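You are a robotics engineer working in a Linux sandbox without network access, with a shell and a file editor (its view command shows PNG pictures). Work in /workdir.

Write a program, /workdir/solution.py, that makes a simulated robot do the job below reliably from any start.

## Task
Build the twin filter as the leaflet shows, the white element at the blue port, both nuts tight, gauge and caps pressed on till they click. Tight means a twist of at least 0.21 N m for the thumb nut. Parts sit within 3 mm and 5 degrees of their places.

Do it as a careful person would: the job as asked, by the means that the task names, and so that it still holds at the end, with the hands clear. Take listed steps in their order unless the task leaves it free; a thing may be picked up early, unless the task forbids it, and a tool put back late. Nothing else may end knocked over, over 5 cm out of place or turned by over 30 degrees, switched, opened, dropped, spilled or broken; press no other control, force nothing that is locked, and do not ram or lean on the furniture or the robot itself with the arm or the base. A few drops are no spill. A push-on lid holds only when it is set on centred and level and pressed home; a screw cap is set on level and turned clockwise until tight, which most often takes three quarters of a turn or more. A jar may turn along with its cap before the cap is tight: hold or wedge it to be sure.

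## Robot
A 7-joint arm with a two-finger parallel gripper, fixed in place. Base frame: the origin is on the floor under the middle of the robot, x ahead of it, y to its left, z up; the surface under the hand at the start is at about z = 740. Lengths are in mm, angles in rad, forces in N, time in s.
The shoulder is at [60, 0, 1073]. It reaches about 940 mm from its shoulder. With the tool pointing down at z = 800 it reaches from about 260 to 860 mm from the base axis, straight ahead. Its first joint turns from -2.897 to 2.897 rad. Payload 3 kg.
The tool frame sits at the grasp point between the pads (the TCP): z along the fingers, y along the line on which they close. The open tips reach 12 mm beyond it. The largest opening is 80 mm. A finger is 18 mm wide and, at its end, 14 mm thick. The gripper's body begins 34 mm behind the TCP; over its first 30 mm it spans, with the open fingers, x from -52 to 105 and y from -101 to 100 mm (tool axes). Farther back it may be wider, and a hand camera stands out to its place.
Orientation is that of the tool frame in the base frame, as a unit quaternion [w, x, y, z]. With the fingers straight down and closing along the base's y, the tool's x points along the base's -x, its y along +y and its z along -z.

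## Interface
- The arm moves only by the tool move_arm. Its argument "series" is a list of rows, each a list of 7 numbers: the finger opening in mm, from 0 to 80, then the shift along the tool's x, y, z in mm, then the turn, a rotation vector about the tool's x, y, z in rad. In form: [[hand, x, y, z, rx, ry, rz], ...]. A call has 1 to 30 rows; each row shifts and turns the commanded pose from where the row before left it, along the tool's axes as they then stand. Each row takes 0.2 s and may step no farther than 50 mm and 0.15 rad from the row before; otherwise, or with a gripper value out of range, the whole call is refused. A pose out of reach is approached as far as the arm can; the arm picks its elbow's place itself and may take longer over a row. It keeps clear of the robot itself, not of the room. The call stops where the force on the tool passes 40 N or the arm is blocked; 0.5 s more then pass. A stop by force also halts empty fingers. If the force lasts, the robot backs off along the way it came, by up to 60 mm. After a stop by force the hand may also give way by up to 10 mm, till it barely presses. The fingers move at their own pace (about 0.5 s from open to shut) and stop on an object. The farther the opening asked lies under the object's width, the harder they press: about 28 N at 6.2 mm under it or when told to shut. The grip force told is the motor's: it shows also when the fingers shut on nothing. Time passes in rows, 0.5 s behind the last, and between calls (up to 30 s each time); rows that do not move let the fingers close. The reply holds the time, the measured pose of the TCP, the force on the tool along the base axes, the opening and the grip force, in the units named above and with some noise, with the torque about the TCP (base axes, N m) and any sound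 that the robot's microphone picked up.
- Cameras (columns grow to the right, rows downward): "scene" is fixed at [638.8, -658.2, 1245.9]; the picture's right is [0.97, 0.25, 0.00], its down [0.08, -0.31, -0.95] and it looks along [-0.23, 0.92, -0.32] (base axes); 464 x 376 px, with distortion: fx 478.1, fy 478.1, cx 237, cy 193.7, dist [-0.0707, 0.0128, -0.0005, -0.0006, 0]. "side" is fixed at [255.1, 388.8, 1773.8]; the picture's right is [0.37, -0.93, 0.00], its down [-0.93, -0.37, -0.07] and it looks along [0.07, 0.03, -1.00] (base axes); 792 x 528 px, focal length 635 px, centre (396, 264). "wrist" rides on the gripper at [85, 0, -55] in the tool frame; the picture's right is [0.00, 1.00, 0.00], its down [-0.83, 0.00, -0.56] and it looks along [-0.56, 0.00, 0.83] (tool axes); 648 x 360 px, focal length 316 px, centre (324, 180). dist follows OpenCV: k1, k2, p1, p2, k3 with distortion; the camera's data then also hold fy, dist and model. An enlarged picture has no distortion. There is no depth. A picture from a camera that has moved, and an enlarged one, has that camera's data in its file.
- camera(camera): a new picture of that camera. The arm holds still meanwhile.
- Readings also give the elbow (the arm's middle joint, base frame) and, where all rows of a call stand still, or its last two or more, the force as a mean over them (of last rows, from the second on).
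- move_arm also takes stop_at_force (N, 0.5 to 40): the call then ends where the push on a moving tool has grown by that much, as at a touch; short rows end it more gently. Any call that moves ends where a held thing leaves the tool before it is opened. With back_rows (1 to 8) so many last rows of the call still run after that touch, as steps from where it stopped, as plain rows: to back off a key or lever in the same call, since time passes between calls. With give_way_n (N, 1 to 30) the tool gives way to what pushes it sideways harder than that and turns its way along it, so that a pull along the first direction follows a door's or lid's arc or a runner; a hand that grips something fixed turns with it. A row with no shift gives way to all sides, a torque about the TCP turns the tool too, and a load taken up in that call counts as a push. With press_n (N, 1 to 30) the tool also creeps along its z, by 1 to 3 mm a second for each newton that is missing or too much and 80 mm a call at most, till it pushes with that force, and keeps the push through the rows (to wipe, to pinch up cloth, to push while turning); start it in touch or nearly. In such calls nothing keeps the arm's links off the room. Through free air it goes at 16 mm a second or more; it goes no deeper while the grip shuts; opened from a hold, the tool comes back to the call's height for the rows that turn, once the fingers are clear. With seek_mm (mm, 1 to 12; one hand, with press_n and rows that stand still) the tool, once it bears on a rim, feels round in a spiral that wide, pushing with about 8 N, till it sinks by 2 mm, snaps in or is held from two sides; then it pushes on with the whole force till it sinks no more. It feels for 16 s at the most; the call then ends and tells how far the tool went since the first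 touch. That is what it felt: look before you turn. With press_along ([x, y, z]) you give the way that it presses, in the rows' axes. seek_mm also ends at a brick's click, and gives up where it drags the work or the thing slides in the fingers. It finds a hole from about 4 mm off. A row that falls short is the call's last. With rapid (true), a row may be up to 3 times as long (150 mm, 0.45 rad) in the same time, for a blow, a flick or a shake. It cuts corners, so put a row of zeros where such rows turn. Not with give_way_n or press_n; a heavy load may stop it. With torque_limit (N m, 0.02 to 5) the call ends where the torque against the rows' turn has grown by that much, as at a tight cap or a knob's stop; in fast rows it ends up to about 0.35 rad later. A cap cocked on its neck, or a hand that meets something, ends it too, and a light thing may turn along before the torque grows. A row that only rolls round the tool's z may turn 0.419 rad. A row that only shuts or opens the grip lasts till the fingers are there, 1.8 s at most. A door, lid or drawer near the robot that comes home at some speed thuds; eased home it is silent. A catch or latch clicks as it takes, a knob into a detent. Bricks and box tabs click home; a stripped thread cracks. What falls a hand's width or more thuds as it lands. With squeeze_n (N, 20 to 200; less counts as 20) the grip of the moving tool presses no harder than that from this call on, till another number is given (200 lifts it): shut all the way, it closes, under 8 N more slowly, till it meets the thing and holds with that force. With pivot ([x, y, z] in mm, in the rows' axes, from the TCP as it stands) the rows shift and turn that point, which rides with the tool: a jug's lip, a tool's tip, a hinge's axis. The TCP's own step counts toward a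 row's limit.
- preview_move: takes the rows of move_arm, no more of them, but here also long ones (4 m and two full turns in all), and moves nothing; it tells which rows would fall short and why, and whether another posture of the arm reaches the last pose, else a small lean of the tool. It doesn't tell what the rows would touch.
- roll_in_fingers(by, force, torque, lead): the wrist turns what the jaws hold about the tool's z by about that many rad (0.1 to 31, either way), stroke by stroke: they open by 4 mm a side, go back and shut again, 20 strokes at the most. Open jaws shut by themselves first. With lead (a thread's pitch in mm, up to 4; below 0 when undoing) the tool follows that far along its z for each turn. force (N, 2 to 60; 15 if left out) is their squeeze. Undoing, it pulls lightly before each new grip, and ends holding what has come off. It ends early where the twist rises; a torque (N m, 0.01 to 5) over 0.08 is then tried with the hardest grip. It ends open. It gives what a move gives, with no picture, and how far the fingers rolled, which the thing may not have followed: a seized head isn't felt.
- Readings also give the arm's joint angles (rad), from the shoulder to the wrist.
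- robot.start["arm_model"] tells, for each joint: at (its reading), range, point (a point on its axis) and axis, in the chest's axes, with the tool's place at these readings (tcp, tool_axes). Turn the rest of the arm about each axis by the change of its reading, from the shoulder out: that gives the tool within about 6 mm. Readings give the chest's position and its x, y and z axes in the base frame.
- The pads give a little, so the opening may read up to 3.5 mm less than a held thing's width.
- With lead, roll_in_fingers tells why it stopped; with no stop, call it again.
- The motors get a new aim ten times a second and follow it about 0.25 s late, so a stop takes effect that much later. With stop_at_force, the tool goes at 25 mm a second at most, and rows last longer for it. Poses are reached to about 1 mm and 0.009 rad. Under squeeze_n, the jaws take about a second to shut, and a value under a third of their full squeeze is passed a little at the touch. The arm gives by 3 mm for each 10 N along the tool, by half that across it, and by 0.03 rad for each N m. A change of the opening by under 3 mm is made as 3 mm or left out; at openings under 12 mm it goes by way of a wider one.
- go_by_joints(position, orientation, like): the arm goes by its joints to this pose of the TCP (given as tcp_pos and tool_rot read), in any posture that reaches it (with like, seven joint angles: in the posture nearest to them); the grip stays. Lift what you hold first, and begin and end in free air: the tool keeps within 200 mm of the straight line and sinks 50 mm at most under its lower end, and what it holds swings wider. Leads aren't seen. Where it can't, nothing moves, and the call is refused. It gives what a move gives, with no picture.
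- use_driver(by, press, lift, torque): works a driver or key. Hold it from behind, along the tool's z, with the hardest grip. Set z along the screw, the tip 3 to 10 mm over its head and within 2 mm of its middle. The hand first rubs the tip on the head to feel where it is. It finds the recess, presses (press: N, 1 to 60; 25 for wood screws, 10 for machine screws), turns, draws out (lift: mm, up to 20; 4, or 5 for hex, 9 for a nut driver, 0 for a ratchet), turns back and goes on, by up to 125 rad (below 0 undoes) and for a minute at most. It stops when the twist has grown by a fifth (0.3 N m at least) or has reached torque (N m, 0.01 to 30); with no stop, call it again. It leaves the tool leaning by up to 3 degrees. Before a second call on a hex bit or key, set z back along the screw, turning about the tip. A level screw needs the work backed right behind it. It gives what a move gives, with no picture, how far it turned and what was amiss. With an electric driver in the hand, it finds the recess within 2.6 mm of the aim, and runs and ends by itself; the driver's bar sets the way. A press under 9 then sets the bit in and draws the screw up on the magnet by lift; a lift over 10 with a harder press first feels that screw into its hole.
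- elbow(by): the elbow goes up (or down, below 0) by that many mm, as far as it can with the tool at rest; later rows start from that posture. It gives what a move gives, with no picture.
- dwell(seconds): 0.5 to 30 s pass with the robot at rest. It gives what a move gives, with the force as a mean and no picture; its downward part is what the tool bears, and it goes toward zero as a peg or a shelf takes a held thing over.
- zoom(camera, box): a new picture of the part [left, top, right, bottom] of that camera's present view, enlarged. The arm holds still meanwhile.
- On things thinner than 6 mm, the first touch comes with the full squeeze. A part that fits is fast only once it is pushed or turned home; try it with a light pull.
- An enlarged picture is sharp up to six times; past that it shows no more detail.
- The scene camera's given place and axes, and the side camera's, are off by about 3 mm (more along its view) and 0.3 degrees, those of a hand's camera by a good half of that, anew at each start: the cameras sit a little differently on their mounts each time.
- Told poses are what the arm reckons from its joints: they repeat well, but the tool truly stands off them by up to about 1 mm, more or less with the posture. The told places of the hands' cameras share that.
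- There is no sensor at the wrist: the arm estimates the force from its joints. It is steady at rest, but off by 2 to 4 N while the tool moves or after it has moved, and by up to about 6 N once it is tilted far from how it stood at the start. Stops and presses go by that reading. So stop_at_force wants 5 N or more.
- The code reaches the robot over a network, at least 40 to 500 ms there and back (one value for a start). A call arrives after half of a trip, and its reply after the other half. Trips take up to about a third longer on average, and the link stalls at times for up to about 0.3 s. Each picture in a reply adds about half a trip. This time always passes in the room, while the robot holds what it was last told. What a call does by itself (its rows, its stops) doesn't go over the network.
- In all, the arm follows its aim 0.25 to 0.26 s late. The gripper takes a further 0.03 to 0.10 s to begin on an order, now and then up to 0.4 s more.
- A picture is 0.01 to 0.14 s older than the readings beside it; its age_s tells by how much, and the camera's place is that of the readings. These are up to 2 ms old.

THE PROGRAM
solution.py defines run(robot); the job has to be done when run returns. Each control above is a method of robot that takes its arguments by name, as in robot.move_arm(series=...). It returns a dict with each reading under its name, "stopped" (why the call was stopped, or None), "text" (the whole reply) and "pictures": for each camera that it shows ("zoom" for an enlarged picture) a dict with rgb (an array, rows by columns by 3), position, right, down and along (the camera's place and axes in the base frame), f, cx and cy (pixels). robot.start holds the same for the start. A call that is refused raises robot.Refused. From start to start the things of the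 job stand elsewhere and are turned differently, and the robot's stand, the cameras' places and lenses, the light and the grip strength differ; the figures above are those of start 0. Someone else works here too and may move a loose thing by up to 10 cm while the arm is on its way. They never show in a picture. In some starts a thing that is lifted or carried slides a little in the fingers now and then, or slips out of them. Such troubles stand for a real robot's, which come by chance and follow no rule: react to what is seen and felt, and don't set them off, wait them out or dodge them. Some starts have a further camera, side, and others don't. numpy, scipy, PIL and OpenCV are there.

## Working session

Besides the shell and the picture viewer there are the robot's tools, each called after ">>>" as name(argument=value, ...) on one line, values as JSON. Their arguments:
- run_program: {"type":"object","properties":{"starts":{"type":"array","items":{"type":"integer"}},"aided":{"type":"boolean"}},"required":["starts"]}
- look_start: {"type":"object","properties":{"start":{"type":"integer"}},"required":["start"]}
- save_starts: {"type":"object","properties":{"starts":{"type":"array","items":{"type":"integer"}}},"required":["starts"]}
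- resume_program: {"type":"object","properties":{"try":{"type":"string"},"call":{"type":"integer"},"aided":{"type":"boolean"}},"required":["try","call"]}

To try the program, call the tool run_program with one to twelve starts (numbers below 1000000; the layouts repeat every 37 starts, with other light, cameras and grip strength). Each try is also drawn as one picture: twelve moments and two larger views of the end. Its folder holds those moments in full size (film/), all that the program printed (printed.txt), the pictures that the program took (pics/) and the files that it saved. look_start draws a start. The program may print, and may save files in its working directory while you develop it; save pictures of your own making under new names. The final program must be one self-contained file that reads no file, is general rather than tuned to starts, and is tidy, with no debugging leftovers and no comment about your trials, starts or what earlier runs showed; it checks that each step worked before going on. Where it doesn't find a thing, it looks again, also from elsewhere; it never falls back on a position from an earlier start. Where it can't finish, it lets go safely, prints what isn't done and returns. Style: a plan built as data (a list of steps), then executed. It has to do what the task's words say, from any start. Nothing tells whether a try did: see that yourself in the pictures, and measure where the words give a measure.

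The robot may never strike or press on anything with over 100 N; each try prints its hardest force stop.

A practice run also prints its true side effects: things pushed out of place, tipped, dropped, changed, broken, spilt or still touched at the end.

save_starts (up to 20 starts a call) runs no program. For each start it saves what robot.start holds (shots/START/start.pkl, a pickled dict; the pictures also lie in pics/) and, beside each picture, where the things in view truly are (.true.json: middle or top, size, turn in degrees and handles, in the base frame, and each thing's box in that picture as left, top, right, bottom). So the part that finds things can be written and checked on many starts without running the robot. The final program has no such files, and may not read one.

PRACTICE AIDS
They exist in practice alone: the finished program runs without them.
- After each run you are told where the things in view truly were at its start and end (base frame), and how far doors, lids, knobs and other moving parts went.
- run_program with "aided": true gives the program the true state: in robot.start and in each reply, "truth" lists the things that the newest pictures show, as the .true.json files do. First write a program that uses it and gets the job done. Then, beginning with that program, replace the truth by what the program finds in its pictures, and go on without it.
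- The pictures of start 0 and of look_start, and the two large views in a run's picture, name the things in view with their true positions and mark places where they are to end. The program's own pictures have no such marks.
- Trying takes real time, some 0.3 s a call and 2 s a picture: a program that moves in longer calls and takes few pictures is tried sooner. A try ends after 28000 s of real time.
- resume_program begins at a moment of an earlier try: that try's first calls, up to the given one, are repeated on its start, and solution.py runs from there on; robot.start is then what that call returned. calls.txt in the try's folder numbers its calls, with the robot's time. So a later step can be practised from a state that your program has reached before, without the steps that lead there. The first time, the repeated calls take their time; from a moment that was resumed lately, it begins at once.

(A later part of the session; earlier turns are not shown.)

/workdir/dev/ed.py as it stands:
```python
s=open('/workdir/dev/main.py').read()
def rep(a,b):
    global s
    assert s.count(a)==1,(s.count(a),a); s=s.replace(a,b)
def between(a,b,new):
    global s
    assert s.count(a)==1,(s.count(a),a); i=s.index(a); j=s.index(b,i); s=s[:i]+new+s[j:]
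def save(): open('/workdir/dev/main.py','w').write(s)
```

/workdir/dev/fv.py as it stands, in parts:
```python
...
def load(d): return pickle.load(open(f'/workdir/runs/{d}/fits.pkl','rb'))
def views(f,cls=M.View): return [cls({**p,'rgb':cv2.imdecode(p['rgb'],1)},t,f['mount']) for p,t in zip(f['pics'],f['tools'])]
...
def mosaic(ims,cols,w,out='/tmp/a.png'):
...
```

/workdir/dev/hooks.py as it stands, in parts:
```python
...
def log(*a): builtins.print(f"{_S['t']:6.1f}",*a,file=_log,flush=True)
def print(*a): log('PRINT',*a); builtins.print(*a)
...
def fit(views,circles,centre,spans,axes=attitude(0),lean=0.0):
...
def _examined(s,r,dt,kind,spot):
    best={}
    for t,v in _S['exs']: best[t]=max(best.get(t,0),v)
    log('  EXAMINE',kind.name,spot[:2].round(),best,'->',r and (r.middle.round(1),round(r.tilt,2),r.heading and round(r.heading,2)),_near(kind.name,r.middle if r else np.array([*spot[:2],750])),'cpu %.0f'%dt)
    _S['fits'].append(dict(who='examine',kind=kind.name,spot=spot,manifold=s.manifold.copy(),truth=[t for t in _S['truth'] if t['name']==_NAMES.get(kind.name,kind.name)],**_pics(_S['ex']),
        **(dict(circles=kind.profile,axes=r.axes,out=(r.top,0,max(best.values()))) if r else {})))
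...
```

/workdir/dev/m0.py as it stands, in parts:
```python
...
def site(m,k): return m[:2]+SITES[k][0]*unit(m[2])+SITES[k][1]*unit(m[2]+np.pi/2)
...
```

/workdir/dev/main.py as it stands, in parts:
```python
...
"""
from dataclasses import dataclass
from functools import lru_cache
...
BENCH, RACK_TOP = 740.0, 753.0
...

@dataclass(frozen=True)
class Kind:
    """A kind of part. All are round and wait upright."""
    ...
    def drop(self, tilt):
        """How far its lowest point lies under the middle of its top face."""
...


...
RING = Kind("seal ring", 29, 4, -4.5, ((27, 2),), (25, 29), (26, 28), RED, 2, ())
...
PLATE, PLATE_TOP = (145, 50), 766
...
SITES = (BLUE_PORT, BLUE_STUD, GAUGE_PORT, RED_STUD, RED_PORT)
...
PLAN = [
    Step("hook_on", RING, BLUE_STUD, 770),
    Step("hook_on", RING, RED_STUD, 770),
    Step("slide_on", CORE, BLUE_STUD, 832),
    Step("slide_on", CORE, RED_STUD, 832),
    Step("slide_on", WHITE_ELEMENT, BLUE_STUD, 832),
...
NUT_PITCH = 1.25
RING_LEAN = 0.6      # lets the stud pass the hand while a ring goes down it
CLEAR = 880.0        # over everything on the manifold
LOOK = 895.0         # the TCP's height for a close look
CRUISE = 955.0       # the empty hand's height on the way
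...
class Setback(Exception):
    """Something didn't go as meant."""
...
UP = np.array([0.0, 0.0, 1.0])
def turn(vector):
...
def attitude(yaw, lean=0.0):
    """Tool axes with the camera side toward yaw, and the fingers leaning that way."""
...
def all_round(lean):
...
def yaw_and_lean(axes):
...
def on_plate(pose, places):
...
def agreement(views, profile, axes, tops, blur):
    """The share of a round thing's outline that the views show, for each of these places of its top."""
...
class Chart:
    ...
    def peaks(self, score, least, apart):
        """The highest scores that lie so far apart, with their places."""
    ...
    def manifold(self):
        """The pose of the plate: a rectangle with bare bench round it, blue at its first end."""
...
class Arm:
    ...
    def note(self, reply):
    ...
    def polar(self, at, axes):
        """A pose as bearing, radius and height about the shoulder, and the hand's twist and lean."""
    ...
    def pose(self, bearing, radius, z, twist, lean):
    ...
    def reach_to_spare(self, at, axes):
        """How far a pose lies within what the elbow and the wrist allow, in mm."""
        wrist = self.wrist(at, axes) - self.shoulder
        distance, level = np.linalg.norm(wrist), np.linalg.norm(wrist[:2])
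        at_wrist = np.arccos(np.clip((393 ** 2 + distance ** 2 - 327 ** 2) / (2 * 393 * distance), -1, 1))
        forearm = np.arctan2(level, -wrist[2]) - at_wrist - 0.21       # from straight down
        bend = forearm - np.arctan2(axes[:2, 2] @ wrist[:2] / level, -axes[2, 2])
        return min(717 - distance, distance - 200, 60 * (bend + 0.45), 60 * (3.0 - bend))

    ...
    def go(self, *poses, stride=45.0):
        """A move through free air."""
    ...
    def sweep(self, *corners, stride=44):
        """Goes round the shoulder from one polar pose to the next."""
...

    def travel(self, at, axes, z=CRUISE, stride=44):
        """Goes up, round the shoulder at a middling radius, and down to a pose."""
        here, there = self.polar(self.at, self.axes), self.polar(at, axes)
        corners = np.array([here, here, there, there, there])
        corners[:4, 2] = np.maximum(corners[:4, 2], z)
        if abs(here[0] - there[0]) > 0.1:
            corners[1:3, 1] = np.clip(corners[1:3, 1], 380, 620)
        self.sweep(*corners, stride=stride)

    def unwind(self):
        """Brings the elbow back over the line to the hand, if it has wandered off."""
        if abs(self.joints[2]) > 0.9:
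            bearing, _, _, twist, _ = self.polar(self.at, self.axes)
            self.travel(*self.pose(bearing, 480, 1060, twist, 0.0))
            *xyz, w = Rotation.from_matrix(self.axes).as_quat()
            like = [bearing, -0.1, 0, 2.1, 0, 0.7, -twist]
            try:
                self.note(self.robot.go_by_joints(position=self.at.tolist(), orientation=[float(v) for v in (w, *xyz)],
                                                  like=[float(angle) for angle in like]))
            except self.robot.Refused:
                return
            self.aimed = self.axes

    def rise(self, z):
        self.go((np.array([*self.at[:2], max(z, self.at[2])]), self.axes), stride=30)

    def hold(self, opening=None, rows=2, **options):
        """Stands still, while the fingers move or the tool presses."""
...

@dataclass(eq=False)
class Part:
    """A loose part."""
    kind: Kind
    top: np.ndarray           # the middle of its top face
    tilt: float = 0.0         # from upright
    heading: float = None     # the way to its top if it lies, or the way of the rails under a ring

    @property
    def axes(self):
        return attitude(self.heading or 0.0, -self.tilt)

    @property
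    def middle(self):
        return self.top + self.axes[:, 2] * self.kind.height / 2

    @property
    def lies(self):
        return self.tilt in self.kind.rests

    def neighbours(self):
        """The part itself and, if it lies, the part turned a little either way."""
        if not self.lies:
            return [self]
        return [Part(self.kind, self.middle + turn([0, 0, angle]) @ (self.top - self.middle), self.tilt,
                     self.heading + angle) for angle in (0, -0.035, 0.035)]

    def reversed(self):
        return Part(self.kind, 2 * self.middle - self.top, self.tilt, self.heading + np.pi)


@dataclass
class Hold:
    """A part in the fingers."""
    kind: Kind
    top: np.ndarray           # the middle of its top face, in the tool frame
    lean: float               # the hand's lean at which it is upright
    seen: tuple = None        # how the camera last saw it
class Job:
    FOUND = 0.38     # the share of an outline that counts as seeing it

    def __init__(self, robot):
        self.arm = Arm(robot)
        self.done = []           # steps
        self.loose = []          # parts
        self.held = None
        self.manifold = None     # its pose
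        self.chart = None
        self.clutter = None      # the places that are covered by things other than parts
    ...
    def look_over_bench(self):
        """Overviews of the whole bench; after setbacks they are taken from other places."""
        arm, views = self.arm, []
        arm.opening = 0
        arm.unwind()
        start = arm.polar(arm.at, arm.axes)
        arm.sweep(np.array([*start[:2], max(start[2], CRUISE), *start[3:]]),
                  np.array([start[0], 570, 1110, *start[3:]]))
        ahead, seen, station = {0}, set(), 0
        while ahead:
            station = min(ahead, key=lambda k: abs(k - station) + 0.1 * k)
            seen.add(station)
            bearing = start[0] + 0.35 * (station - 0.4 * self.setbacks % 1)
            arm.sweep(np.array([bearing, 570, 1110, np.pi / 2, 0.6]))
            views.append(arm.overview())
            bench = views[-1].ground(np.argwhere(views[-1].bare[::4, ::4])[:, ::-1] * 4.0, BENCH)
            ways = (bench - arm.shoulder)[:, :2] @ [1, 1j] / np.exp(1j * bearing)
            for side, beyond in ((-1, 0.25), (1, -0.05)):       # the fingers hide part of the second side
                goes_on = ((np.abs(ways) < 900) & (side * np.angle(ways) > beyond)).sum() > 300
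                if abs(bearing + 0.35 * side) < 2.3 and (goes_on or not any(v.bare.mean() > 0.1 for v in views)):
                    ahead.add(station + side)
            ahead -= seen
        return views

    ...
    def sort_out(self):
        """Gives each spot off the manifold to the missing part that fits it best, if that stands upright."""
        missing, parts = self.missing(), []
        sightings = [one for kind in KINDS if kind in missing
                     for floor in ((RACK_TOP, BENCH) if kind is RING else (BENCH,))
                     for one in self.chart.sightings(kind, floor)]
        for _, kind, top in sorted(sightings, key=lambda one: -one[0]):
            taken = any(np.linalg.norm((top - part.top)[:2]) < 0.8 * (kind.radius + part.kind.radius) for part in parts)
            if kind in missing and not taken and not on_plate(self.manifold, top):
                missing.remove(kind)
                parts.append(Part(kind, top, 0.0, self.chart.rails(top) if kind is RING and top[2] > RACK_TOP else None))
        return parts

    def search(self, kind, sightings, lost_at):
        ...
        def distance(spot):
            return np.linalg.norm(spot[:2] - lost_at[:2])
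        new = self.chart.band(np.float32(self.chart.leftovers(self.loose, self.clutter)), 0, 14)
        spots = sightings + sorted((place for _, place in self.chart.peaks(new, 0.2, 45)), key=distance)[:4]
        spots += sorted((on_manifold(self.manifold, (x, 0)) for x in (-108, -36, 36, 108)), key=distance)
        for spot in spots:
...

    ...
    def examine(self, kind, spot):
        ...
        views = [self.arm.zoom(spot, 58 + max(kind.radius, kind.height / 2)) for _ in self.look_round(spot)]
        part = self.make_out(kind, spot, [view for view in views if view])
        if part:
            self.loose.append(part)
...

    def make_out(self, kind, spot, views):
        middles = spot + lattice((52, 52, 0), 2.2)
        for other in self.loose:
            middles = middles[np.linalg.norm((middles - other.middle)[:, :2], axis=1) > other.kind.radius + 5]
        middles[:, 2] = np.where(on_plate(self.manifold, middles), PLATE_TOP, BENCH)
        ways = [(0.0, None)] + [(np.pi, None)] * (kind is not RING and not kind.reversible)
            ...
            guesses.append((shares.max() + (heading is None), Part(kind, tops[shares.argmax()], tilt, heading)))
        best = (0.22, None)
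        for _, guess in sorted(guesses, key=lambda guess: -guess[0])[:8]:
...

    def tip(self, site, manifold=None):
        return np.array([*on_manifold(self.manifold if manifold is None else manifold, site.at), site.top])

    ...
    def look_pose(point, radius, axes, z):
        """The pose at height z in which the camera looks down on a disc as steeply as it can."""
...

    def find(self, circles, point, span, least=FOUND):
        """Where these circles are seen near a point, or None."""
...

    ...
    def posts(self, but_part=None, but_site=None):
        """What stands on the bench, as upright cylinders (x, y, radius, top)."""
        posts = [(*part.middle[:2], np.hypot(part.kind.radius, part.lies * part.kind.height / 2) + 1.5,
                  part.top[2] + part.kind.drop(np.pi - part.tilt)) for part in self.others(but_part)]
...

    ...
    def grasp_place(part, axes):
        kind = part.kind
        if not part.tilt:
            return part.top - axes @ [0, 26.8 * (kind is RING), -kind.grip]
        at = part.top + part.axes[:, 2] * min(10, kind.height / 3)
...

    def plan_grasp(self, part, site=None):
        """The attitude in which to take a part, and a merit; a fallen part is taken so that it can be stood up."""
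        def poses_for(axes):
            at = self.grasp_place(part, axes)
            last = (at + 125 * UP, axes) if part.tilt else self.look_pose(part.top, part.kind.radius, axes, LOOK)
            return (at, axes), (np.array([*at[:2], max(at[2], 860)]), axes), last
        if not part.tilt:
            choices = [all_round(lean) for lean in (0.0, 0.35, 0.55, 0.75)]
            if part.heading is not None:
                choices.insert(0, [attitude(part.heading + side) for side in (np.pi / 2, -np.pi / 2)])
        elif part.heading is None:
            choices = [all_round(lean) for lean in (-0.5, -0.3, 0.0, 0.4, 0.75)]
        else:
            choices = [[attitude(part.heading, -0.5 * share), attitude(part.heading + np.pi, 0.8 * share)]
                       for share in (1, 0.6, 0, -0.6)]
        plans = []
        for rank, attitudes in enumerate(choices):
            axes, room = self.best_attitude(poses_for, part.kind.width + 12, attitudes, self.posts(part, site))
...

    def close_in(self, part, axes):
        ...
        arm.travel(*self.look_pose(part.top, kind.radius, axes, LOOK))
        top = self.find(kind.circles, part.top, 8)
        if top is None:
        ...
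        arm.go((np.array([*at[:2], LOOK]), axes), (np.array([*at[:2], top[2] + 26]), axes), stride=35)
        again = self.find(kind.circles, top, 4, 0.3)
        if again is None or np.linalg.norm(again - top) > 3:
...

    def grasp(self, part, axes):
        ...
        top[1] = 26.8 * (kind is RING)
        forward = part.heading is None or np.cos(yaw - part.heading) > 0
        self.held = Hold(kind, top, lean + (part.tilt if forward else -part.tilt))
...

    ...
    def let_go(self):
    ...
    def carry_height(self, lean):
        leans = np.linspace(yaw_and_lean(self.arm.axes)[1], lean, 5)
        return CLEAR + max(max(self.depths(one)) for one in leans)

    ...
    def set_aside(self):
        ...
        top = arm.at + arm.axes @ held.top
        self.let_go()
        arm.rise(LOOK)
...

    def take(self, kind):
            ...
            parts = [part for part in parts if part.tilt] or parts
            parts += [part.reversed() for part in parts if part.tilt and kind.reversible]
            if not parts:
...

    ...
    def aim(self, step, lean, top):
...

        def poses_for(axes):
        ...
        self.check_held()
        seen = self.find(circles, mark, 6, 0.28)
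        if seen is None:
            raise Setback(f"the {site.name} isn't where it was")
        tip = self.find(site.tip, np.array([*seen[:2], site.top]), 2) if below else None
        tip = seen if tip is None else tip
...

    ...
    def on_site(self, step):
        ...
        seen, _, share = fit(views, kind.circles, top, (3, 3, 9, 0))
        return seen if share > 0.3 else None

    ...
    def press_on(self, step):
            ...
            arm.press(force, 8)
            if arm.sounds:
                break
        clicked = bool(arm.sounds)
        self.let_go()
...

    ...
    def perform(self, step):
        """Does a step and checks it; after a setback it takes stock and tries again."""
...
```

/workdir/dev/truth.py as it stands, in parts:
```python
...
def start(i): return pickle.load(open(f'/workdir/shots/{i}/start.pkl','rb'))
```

```bash
cd /workdir/dev; grep -ho "'heard': [^}]*" ../runs/018*/log.txt | sort | uniq -c; python3 - <<'E'
from ed import *
rep("    FOUND = 0.38     # the share of an outline that counts as seeing it\n","""    PLAIN = 0.36     # the share of an outline that counts as seeing a part that stands free
    FAINT = 0.2      # the same for one that is partly hidden, lies on its side, or is steel on steel
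""")
rep("def find(self, circles, point, span, least=FOUND):","def find(self, circles, point, span, least):")
rep("top = self.find(kind.circles, part.top, 8)","top = self.find(kind.circles, part.top, 8, self.PLAIN)")
rep("self.find(kind.circles, top, 4, 0.3)","self.find(kind.circles, top, 4, self.PLAIN)")
rep("self.find(circles, mark, 6, 0.28)","self.find(circles, mark, 6, self.FAINT)")
rep("np.array([*seen[:2], site.top]), 2) if below","np.array([*seen[:2], site.top]), 2, self.PLAIN) if below")
rep("best = (0.22, None)","best = (self.FAINT, None)")
rep("return seen if share > 0.3 else None","return seen if share > self.FAINT and seen[2] > step.top - 4 else None")
rep("60 * (bend + 0.45), 60 * (3.0 - bend))","60 * (bend - 0.1), 60 * (3.0 - bend))")
between("    def travel(","    def rise(",'''    def travel(self, at, axes, z=CRUISE, stride=44):
        """Goes up, round the shoulder at a middling radius with the hand upright, and down to a pose."""
        here, there = self.polar(self.at, self.axes), self.polar(at, axes)
        corners = np.array([here, here, there, there, there])
        corners[:4, 2] = np.maximum(corners[:4, 2], z)
        if abs(here[0] - there[0]) > 0.1 or abs(here[4]) + abs(there[4]) > 0.1:
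            corners[1:3, 1], corners[1:3, 4] = np.clip(corners[1:3, 1], 380, 620), 0
        self.sweep(*corners, stride=stride)

    def unwind(self):
        """Goes back to the plain posture, if the elbow or the wrist has wandered off."""
        if abs(self.joints[2]) > 0.9 or abs(self.joints[4]) > 1.6:
            bearing, _, _, twist, _ = self.polar(self.at, self.axes)
            at, axes = self.pose(bearing, 480, 1060, twist, 0.0)
            *xyz, w = Rotation.from_matrix(axes).as_quat().tolist()
            with suppress(Setback):
                self.travel(at, axes)
            with suppress(self.robot.Refused):
                self.note(self.robot.go_by_joints(position=at.tolist(), orientation=[w, *xyz],
                                                  like=[float(bearing), -0.1, 0, 2.1, 0, 0.7, float(-twist)]))
                self.aimed = self.axes

''')
rep("from dataclasses import","from contextlib import suppress\nfrom dataclasses import")
rep("""        start = arm.polar(arm.at, arm.axes)
        arm.sweep(np.array([*start[:2], max(start[2], CRUISE), *start[3:]]),
                  np.array([start[0], 570, 1110, *start[3:]]))
""","""        start = arm.polar(arm.at, arm.axes)
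        arm.travel(*arm.pose(start[0], 570, 1110, np.pi / 2, 0.0))
""")
rep("""        leans = np.linspace(yaw_and_lean(self.arm.axes)[1], lean, 5)
""","""        leans = np.linspace(0, [yaw_and_lean(self.arm.axes)[1], lean], 4).ravel()
""")
rep("""        for other in self.loose:
            middles = middles[np.linalg.norm((middles - other.middle)[:, :2], axis=1) > other.kind.radius + 5]
""","""        taken = [(part.middle, part.kind.radius) for part in self.loose] + [(self.tip(site), 10) for site in SITES]
        for place, radius in taken:
            middles = middles[np.linalg.norm((middles - place)[:, :2], axis=1) > radius + 5]
""")
rep("""        spots = sightings + sorted((place for _, place in self.chart.peaks(new, 0.2, 45)), key=distance)[:4]
""","""        spots = [place for _, place in self.chart.peaks(new, 0.2, 45)]
        spots = [spot for spot in spots if np.linalg.norm(spot - self.arm.shoulder[:2]) < 920]
        spots = sightings + sorted(spots, key=distance)[:4]
""")
save()
E
cat > t_drop.py <<'E'
# test harness: lets each part fall once after its lift
_aim=Job.aim; _dropped=set(); _rng=None
def _drop_aim(s,step,lean,top):
    global _rng
    if _rng is None: _rng=np.random.default_rng(int(s.manifold[0]*1000))
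    if step not in _dropped and step.kind in DROP:
        _dropped.add(step); h=_rng.uniform(50,110); log('DROP',step.kind.name,round(h))
        way=_rng.normal(size=2)*6
        s.arm.go((s.arm.at+[*way,h],s.arm.axes),stride=30); s.arm.hold(min(80,step.kind.width+25)); s.arm.hold(0); raise Setback('test drop')
    return _aim(s,step,lean,top)
Job.aim=_drop_aim
def _run(robot):
    job=Job(robot)
    for step in PLAN:
        if step.kind in DROP and not job.perform(step): log('FAILED',step.kind.name); break
DROP=(RING,)
E
cat main.py hooks.py t_drop.py > ../solution.py; echo "TRIES=3" >> ../solution.py
```

```text
      6 'heard': 'snap'
      1 'heard': 'thud'
```

>>> run_program(starts=[2,4,6,12], aided=true)

```text
start 2: the program ran to its end; ended at 315 s after 134 calls; force stops 0; side effects: none; picture: runs/019_start2/film.png
truly, at the start (base frame, mm): filter manifold middle [414.0, 462.0, 802.0], turned -44.0 degrees; seal ring middle [508.0, 618.0, 755.0], turned -46.0 degrees; support core middle [493.0, 540.0, 767.0], turned -45.0 degrees; white filter element middle [533.0, 266.0, 767.0], turned 86.0 degrees; polished tube middle [92.0, 660.0, 775.0], turned -46.0 degrees; tube lid middle [320.0, 389.0, 748.0], turned -143.0 degrees; seal ring middle [563.0, 562.0, 755.0], turned -46.0 degrees; support core middle [621.0, 431.0, 767.0], turned -36.0 degrees; black filter element middle [228.0, 605.0, 767.0], turned 119.0 degrees; polished tube middle [388.0, 332.0, 775.0], turned -40.0 degrees; tube lid middle [778.0, 309.0, 748.0], turned 90.0 degrees; thumb nut middle [256.0, 687.0, 749.0], turned -129.0 degrees; blue port cap middle [418.0, 677.0, 751.0], turned -157.0 degrees; thumb nut middle [709.0, 465.0, 749.0],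 turned 132.0 degrees; red port cap middle [576.0, 470.0, 751.0], turned -180.0 degrees; pressure gauge middle [586.0, 356.0, 756.0], turned 58.0 degrees
truly, at the end (base frame, mm): filter manifold middle [414.0, 462.0, 802.0], turned -44.0 degrees; seal ring middle [512.0, 616.0, 755.0], turned -46.0 degrees; support core middle [493.0, 540.0, 767.0], turned -45.0 degrees; white filter element middle [533.0, 266.0, 767.0], turned 86.0 degrees; polished tube middle [92.0, 660.0, 775.0], turned -46.0 degrees; tube lid middle [320.0, 389.0, 748.0], turned -143.0 degrees; seal ring middle [382.0, 508.0, 768.0], turned -25.0 degrees; support core middle [621.0, 431.0, 767.0], turned -36.0 degrees; black filter element middle [228.0, 605.0, 767.0], turned 119.0 degrees; polished tube middle [388.0, 332.0, 775.0], turned -40.0 degrees; tube lid middle [778.0, 309.0, 748.0], turned 90.0 degrees; thumb nut middle [256.0, 687.0, 749.0], turned -129.0 degrees; blue port cap middle [418.0, 677.0, 751.0], turned -157.0 degrees; thumb nut middle [709.0, 465.0, 749.0], turned 132.0 degrees; red port cap middle [576.0, 470.0, 751.0], turned -180.0 degrees; pressure gauge middle [586.0, 356.0, 756.0], turned 58.0 degrees
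Setback: test drop.
Setback: the seal ring can't be taken where it is.
Setback: the seal ring can't be taken where it is.
Setback: the seal ring can't be taken where it is.

start 4: the program ran to its end; ended at 477 s after 257 calls; force stops 0; side effects: none; picture: runs/019_start4/film.png
truly, at the start (base frame, mm): filter manifold middle [326.0, 384.0, 802.0], turned 148.0 degrees; seal ring middle [438.0, 550.0, 755.0], turned -45.0 degrees; support core middle [126.0, 521.0, 767.0], turned 158.0 degrees; white filter element middle [537.0, 292.0, 767.0], turned 85.0 degrees; polished tube middle [384.0, 813.0, 775.0], turned -54.0 degrees; tube lid middle [98.0, 765.0, 748.0], turned 172.0 degrees; seal ring middle [493.0, 495.0, 755.0], turned -45.0 degrees; support core middle [625.0, 320.0, 767.0], turned 43.0 degrees; black filter element middle [241.0, 636.0, 767.0], turned 94.0 degrees; polished tube middle [585.0, 215.0, 775.0], turned 39.0 degrees; tube lid middle [507.0, 121.0, 748.0], turned -50.0 degrees; thumb nut middle [298.0, 740.0, 749.0], turned 22.0 degrees; blue port cap middle [349.0, 637.0, 751.0], turned 13.0 degrees; thumb nut middle [506.0, 390.0, 749.0], turned 173.0 degrees; red port cap middle [656.0, 459.0, 751.0], turned -72.0 degrees; pressure gauge middle [670.0, 384.0, 756.0], turned 79.0 degrees
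truly, at the end (base frame, mm): filter manifold middle [326.0, 384.0, 802.0], turned 148.0 degrees; seal ring middle [366.0, 344.0, 768.0], turned -155.0 degrees; support core middle [126.0, 521.0, 767.0], turned 158.0 degrees; white filter element middle [537.0, 292.0, 767.0], turned 85.0 degrees; polished tube middle [384.0, 813.0, 775.0], turned -54.0 degrees; tube lid middle [98.0, 765.0, 748.0], turned 172.0 degrees; seal ring middle [489.0, 495.0, 755.0], turned -46.0 degrees; support core middle [625.0, 320.0, 767.0], turned 43.0 degrees; black filter element middle [241.0, 636.0, 767.0], turned 94.0 degrees; polished tube middle [585.0, 215.0, 775.0], turned 39.0 degrees; tube lid middle [507.0, 121.0, 748.0], turned -50.0 degrees; thumb nut middle [298.0, 740.0, 749.0], turned 22.0 degrees; blue port cap middle [349.0, 637.0, 751.0], turned 13.0 degrees; thumb nut middle [506.0, 390.0, 749.0], turned 173.0 degrees; red port cap middle [656.0, 459.0, 751.0], turned -72.0 degrees; pressure gauge middle [670.0, 384.0, 756.0], turned 79.0 degrees
Setback: test drop.
Setback: no seal ring was found.
Setback: no seal ring was found.
Setback: no seal ring was found.

start 6: the program ran to its end; ended at 354 s after 134 calls; force stops 0; side effects: none; picture: runs/019_start6/film.png
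truly, at the start (base frame, mm): filter manifold middle [478.0, 440.0, 802.0], turned -43.0 degrees; seal ring middle [502.0, 616.0, 755.0], turned -32.0 degrees; support core middle [154.0, 648.0, 767.0], turned -133.0 degrees; white filter element middle [643.0, 295.0, 767.0], turned 64.0 degrees; polished tube middle [245.0, 642.0, 775.0], turned -136.0 degrees; tube lid middle [388.0, 640.0, 748.0], turned -72.0 degrees; seal ring middle [568.0, 574.0, 755.0], turned -32.0 degrees; support core middle [314.0, 364.0, 767.0], turned -19.0 degrees; black filter element middle [206.0, 531.0, 767.0], turned -91.0 degrees; polished tube middle [784.0, 244.0, 775.0], turned -165.0 degrees; tube lid middle [466.0, 272.0, 748.0], turned -167.0 degrees; thumb nut middle [330.0, 727.0, 749.0], turned -141.0 degrees; blue port cap middle [452.0, 714.0, 751.0], turned -136.0 degrees; thumb nut middle [726.0, 359.0, 749.0], turned -12.0 degrees; red port cap middle [656.0, 454.0, 751.0], turned -11.0 degrees; pressure gauge middle [828.0, 428.0, 756.0], turned -139.0 degrees
truly, at the end (base frame, mm): filter manifold middle [478.0, 440.0, 802.0], turned -43.0 degrees; seal ring middle [503.0, 611.0, 755.0], turned -32.0 degrees; support core middle [154.0, 648.0, 767.0], turned -133.0 degrees; white filter element middle [643.0, 295.0, 767.0], turned 64.0 degrees; polished tube middle [245.0, 642.0, 775.0], turned -136.0 degrees; tube lid middle [388.0, 640.0, 748.0], turned -72.0 degrees; seal ring middle [446.0, 485.0, 768.0], turned -14.0 degrees; support core middle [314.0, 364.0, 767.0], turned -19.0 degrees; black filter element middle [206.0, 531.0, 767.0], turned -91.0 degrees; polished tube middle [784.0, 244.0, 775.0], turned -165.0 degrees; tube lid middle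 [466.0, 272.0, 748.0], turned -167.0 degrees; thumb nut middle [330.0, 727.0, 749.0], turned -141.0 degrees; blue port cap middle [452.0, 714.0, 751.0], turned -136.0 degrees; thumb nut middle [726.0, 359.0, 749.0], turned -12.0 degrees; red port cap middle [656.0, 454.0, 751.0], turned -11.0 degrees; pressure gauge middle [828.0, 428.0, 756.0], turned -139.0 degrees
Setback: test drop.
Setback: the seal ring can't be taken where it is.
Setback: the seal ring can't be taken where it is.
Setback: the seal ring can't be taken where it is.

start 12: the program ran to its end; ended at 290 s after 137 calls; force stops 0; side effects: none; picture: runs/019_start12/film.png
truly, at the start (base frame, mm): filter manifold middle [354.0, 451.0, 802.0], turned 102.0 degrees; seal ring middle [477.0, 630.0, 755.0], turned -59.0 degrees; support core middle [141.0, 516.0, 767.0], turned -162.0 degrees; white filter element middle [515.0, 345.0, 767.0], turned 147.0 degrees; polished tube middle [38.0, 684.0, 775.0], turned 79.0 degrees; tube lid middle [96.0, 801.0, 748.0], turned -81.0 degrees; seal ring middle [518.0, 563.0, 755.0], turned -59.0 degrees; support core middle [479.0, 207.0, 767.0], turned -75.0 degrees; black filter element middle [265.0, 626.0, 767.0], turned 45.0 degrees; polished tube middle [623.0, 353.0, 775.0], turned 76.0 degrees; tube lid middle [603.0, 190.0, 748.0], turned 162.0 degrees; thumb nut middle [213.0, 777.0, 749.0], turned 99.0 degrees; blue port cap middle [354.0, 749.0, 751.0], turned -28.0 degrees; thumb nut middle [645.0, 274.0, 749.0], turned 42.0 degrees; red port cap middle [661.0, 497.0, 751.0], turned 108.0 degrees; pressure gauge middle [786.0, 354.0, 756.0], turned 87.0 degrees
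truly, at the end (base frame, mm): filter manifold middle [354.0, 451.0, 802.0], turned 102.0 degrees; seal ring middle [458.0, 626.0, 754.0], turned -57.0 degrees; support core middle [141.0, 516.0, 767.0], turned -162.0 degrees; white filter element middle [515.0, 345.0, 767.0], turned 147.0 degrees; polished tube middle [38.0, 684.0, 775.0], turned 79.0 degrees; tube lid middle [96.0, 801.0, 748.0], turned -81.0 degrees; seal ring middle [353.0, 395.0, 768.0], turned -43.0 degrees; support core middle [479.0, 207.0, 767.0], turned -75.0 degrees; black filter element middle [265.0, 626.0, 767.0], turned 45.0 degrees; polished tube middle [623.0, 353.0, 775.0], turned 76.0 degrees; tube lid middle [603.0, 190.0, 748.0], turned 162.0 degrees; thumb nut middle [213.0, 777.0, 749.0], turned 99.0 degrees; blue port cap middle [354.0, 749.0, 751.0], turned -28.0 degrees; thumb nut middle [645.0, 274.0, 749.0], turned 42.0 degrees; red port cap middle [661.0, 497.0, 751.0], turned 108.0 degrees; pressure gauge middle [786.0, 354.0, 756.0], turned 87.0 degrees
Setback: test drop.
Setback: the seal ring can't be taken where it is.
Setback: the seal ring can't be taken where it is.
Setback: the seal ring can't be taken where it is.
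```

```bash
cd /workdir/dev; grep -hE "EXAMINE|DROP" ../runs/019_start*/log.txt | cut -c1-200 | awk 'NR<=14'; python3 - <<'E'
from fv import *
ims=[]
for d in (2,4,6,12):
    f=[f for f in load(f'019_start{d}') if f['who']=='examine'][0]; print(f['truth'])
    for v in views(f)[:3]: im=v.picture['rgb']; h,w=im.shape[:2]; ims.append(im[:,max(0,w//2-h*6//10):w//2+h*6//10])
mosaic(ims,6,250)
E
```

```text
  65.5 DROP seal ring 81
 120.6   EXAMINE seal ring [457. 626.] {0.0: 0.34} -> (array([460.2, 627. , 742. ]), 0.0, None) truth d [-1.2 -3. ] z [741.0, 768.0] tilt 24 cpu 0
 225.1   EXAMINE seal ring [455. 628.] {0.0: 0.33} -> (array([458.5, 628.9, 742. ]), 0.0, None) truth d [-0.54 -2.85] z [740.0, 768.0] tilt 24 cpu 0
 289.4   EXAMINE seal ring [453. 627.] {0.0: 0.32} -> (array([458.7, 629. , 742. ]), 0.0, None) truth d [-0.67 -3.03] z [740.0, 768.0] tilt 24 cpu 0
  81.9 DROP seal ring 64
 146.4   EXAMINE seal ring [508. 619.] {0.0: 0.31} -> (array([514.5, 622.4, 742. ]), 0.0, None) truth d [-4.48 -4.39] z [753.0, 757.0] tilt 0 cpu 0
 242.2   EXAMINE seal ring [510. 617.] {0.0: 0.31} -> (array([516.7, 620.4, 742. ]), 0.0, None) truth d [-4.69 -4.37] z [753.0, 757.0] tilt 0 cpu 0
 314.5   EXAMINE seal ring [511. 616.] {0.0: 0.32} -> (array([515.4, 620.8, 742. ]), 0.0, None) truth d [-3.42 -4.79] z [753.0, 757.0] tilt 0 cpu 0
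  80.6 DROP seal ring 109
 150.1   EXAMINE seal ring [490. 495.] {0.0: 0.18} -> None truth d [-0.01 -1.1 ] z [753.0, 757.0] tilt 0 cpu 0
 162.8   EXAMINE seal ring [826. 507.] {0.0: 0.02} -> None truth d [-336.01  -13.1 ] z [753.0, 757.0] tilt 0 cpu 0
 174.9   EXAMINE seal ring [417. 327.] {0.0: 0} -> None truth d [ 72.98 167.05] z [753.0, 757.0] tilt 0 cpu 0
 187.2   EXAMINE seal ring [356. 365.] {0.0: 0} -> None truth d [133.94 128.74] z [753.0, 757.0] tilt 0 cpu 0
 198.7   EXAMINE seal ring [295. 404.] {0.0: 0.04} -> None truth d [141.91 147.44] z [753.0, 757.0] tilt 0 cpu 0
[{'name': 'seal ring', 'centre': [510.0, 618.0, 755.0], 'size': [58.0, 58.0, 4.0], 'yaw': -46.0, 'tilt': 0, 'foot_top_z': [753.0, 757.0]}, {'name': 'seal ring', 'centre': [561.0, 563.0, 755.0], 'size': [58.0, 58.0, 4.0], 'yaw': -46.0, 'tilt': 0, 'foot_top_z': [753.0, 757.0]}]
[{'name': 'seal ring', 'centre': [437.0, 551.0, 755.0], 'size': [58.0, 58.0, 4.0], 'yaw': -45.0, 'tilt': 0, 'foot_top_z': [753.0, 757.0]}, {'name': 'seal ring', 'centre': [490.0, 494.0, 755.0], 'size': [58.0, 58.0, 4.0], 'yaw': -46.0, 'tilt': 0, 'foot_top_z': [753.0, 757.0]}]
[{'name': 'seal ring', 'centre': [501.0, 612.0, 755.0], 'size': [58.0, 58.0, 4.0], 'yaw': -32.0, 'tilt': 0, 'foot_top_z': [753.0, 757.0]}, {'name': 'seal ring', 'centre': [567.0, 575.0, 755.0], 'size': [58.0, 58.0, 4.0], 'yaw': -32.0, 'tilt': 0, 'foot_top_z': [753.0, 757.0]}]
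[{'name': 'seal ring', 'centre': [459.0, 624.0, 755.0], 'size': [58.0, 58.0, 4.0], 'yaw': -57.0, 'tilt': 24, 'foot_top_z': [741.0, 768.0]}, {'name': 'seal ring', 'centre': [516.0, 566.0, 755.0], 'size': [58.0, 58.0, 4.0], 'yaw': -58.0, 'tilt': 0, 'foot_top_z': [753.0, 757.0]}]
```

View /tmp/a.png

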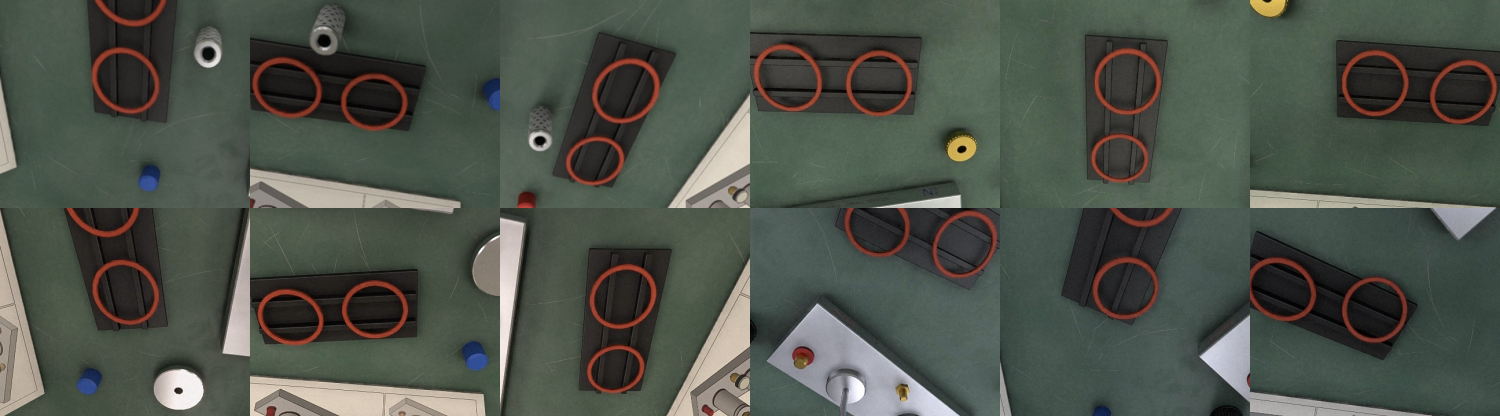

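```bash
cd /workdir/dev; python3 - <<'E'
from ed import *
between("@dataclass(eq=False)\nclass Part","@dataclass\nclass Hold",'''@dataclass(eq=False)
class Part:
    """A loose part."""
    kind: Kind
    top: np.ndarray           # the middle of its top face
    tilt: float = 0.0         # from upright
    heading: float = 0.0      # the way that its top is tilted

    @property
    def axes(self):
        return attitude(self.heading, -self.tilt)

    @property
    def middle(self):
        return self.top + self.axes[:, 2] * self.kind.height / 2

    @property
    def askew(self):
        return 0 < self.tilt < np.pi

    @property
    def fallen(self):
        return self.tilt > 0.6

    def turned(self, angle):
        top = self.middle + turn(angle * UP) @ (self.top - self.middle)
        return Part(self.kind, top, self.tilt, self.heading + angle)

    def neighbours(self):
        """The part in this pose and in those that look much like it."""
        if self.kind is RING:
            return [Part(RING, self.top, tilt, heading) for tilt in (0.0, 0.15, 0.3, 0.4, 0.5)
                    for heading in np.arange(0, 6.2 if tilt else 0.1, 0.26)]
        return [self.turned(angle) for angle in ((0, -0.035, 0.035) if self.askew else (0,))]


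''')
rep("parts.append(Part(kind, top, 0.0, self.chart.rails(top) if kind is RING and top[2] > RACK_TOP else None))","parts.append(Part(kind, top))")
between("        middles[:, 2] = np.where(on_plate","    def tip(",'''        floors = np.where(on_plate(self.manifold, middles), PLATE_TOP, BENCH)
        ways = [(0.0, 0.0, floors)]
        if kind is RING:
            ways.append((0.0, 0.0, RACK_TOP))
        elif not kind.reversible:
            ways.append((np.pi, 0.0, floors))
        ways += [(tilt, heading, floors) for tilt in kind.rests
                 for heading in np.arange(0, np.pi if kind.reversible else 2 * np.pi, 0.1)]
        guesses = []
        for tilt, heading, floor in ways:
            axes = attitude(heading, -tilt)
            tops = middles - axes[:, 2] * kind.height / 2
            tops[:, 2] = floor + kind.drop(tilt)
            shares = agreement(views, kind.profile, axes, tops, 1.4)
            guesses.append((shares.max(), Part(kind, tops[shares.argmax()], tilt, heading)))
        best = (self.FAINT, None)
        for _, guess in sorted(guesses, key=lambda guess: (guess[1].askew, -guess[0]))[:8]:
            for part in guess.neighbours():
                part.top, _, share = fit(views, kind.profile, part.top, (2.4, 2.4, 1.6 * part.askew, 0),
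                                         attitude(part.heading), -part.tilt)
                best = max(best, (share - 0.04 * (kind is RING and part.askew), part), key=lambda one: one[0])
        return best[1]

''')
rep("""        part = self.make_out(kind, spot, [view for view in views if view])
""","""        part = self.make_out(kind, spot, [view for view in views if view]) if any(views) else None
""")
rep("part.lies * part.kind.height / 2","part.askew * part.kind.height / 2")
rep("""        if not part.tilt:
            return part.top - axes @""","""        if not part.fallen:
            return part.top - axes @""")
between("        def poses_for(axes):\n            at = self.grasp_place(part, axes)","        plans = []\n        for rank",'''        def poses_for(axes):
            at = self.grasp_place(part, axes) + 6 * UP * (part.kind is RING)      # the tips feel for a ring's floor
            last = (at + 125 * UP, axes) if part.tilt else self.look_pose(part.top, part.kind.radius, axes, LOOK)
            return (at, axes), (np.array([*at[:2], max(at[2], 860)]), axes), last
        if not part.tilt:
            choices = [all_round(lean) for lean in (0.0, 0.35, 0.55, 0.75)]
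            if part.kind is RING and RACK_TOP < part.top[2] < PLATE_TOP:
                rails = self.chart.rails(part.top)
                choices.insert(0, [attitude(rails + side) for side in (np.pi / 2, -np.pi / 2)])
        elif not part.askew:
            choices = [all_round(lean) for lean in (-0.5, -0.3, 0.0, 0.4, 0.75)]
        else:
            leans = [(-0.5, 0.8), (-0.3, 0.5), (0.0, 0.0), (0.3, -0.5)] if part.fallen else [(-part.tilt, part.tilt)]
            choices = [[attitude(part.heading, ahead), attitude(part.heading + np.pi, back)] for ahead, back in leans]
''')
rep("forward = part.heading is None or np.cos(yaw - part.heading) > 0","forward = not part.askew or np.cos(yaw - part.heading) > 0")
rep("""        if not part.tilt:
            self.held.seen""","""        if not part.fallen:
            self.held.seen""")
rep("parts += [part.reversed() for part in parts if part.tilt and kind.reversible]","parts += [part.turned(np.pi) for part in parts if part.fallen and kind.reversible]")
rep("clicked = bool(arm.sounds)","clicked = any(word in arm.sounds for word in CLICKS)")
rep("            if arm.sounds:\n                break\n","            clicked = any(word in arm.sounds for word in CLICKS)\n            if clicked:\n                break\n")
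rep("        clicked = any(word in arm.sounds for word in CLICKS)\n        self.let_go()","        self.let_go()")
rep("RING_LEAN = 0.6 ","CLICKS = (\"snap\", \"click\")\nRING_LEAN = 0.6 ")
save()
E
sed -i 's/r.heading and round(r.heading,2)/round(float(r.heading),2)/' hooks.py
sed -i 's/loose=\[\],manifold=f\[.manifold.\])/loose=[],manifold=f["manifold"],FAINT=0.2); job.tip=lambda s:M.Job.tip(job,s)/' t2.py
python3 t2.py 019_start{2,12} 017_start7 | cut -c1-200
```

```text
_start2 4 seal ring {0.0: 0.86, 0.1: 0.81, 0.3: 0.63, 0.4: 0.55, 0.5: 0.51} (array([-0.3,  0.3,  0. ]), 0) 0 2.4s
_start2 12 seal ring {0.0: 0.87, 0.1: 0.81, 0.3: 0.63, 0.4: 0.56, 0.5: 0.52} (array([-0.6,  0.4,  0. ]), 0) 0 1.8s
_start2 14 seal ring {0.0: 0.86, 0.1: 0.82, 0.3: 0.63, 0.4: 0.56, 0.5: 0.52} (array([-0.8,  0.5,  0. ]), 0) 0 1.9s
start12 4 seal ring {0.0: 0.56, 0.1: 0.74, 0.3: 0.85, 0.4: 0.89, 0.5: 0.88} (array([-0.7,  1.8, -0.5]), 23) 24 2.7s
start12 12 seal ring {0.0: 0.56, 0.1: 0.74, 0.3: 0.85, 0.4: 0.88, 0.5: 0.87} (array([-1.5,  1.5,  1.2]), 23) 24 2.7s
start12 14 seal ring {0.0: 0.55, 0.1: 0.73, 0.3: 0.84, 0.4: 0.88, 0.5: 0.87} (array([-1.3,  1.7,  1.4]), 23) 24 2.8s
_start7 4 tube {0.0: 0.1, 1.6: 0.27} (array([-0.7,  0.3, -0.2]), 90) 90 5.9s
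_start7 8 lid {0.0: 0.09, 3.1: 0.08, 1.6: 0.34} (array([-0.6,  0.9, -0.2]), 90) 90 8.7s
_start7 9 lid {3.1: 0.52, 0.0: 0.36, 1.6: 0.1} (array([-0.1,  0.5,  0. ]), 180) 180 8.3s
_start7 10 lid {0.0: 0.56, 3.1: 0.21, 1.6: 0.1} (array([-0.5,  0.3,  0. ]), 0) 0 5.4s
```

```bash
cd /workdir/dev; sed -i 's/^DROP=.*/DROP=KINDS/' t_drop.py; cat main.py hooks.py t_drop.py > ../solution.py; echo "TRIES=4; cv2.setNumThreads(1)" >> ../solution.py
```

```text
(no output)
```

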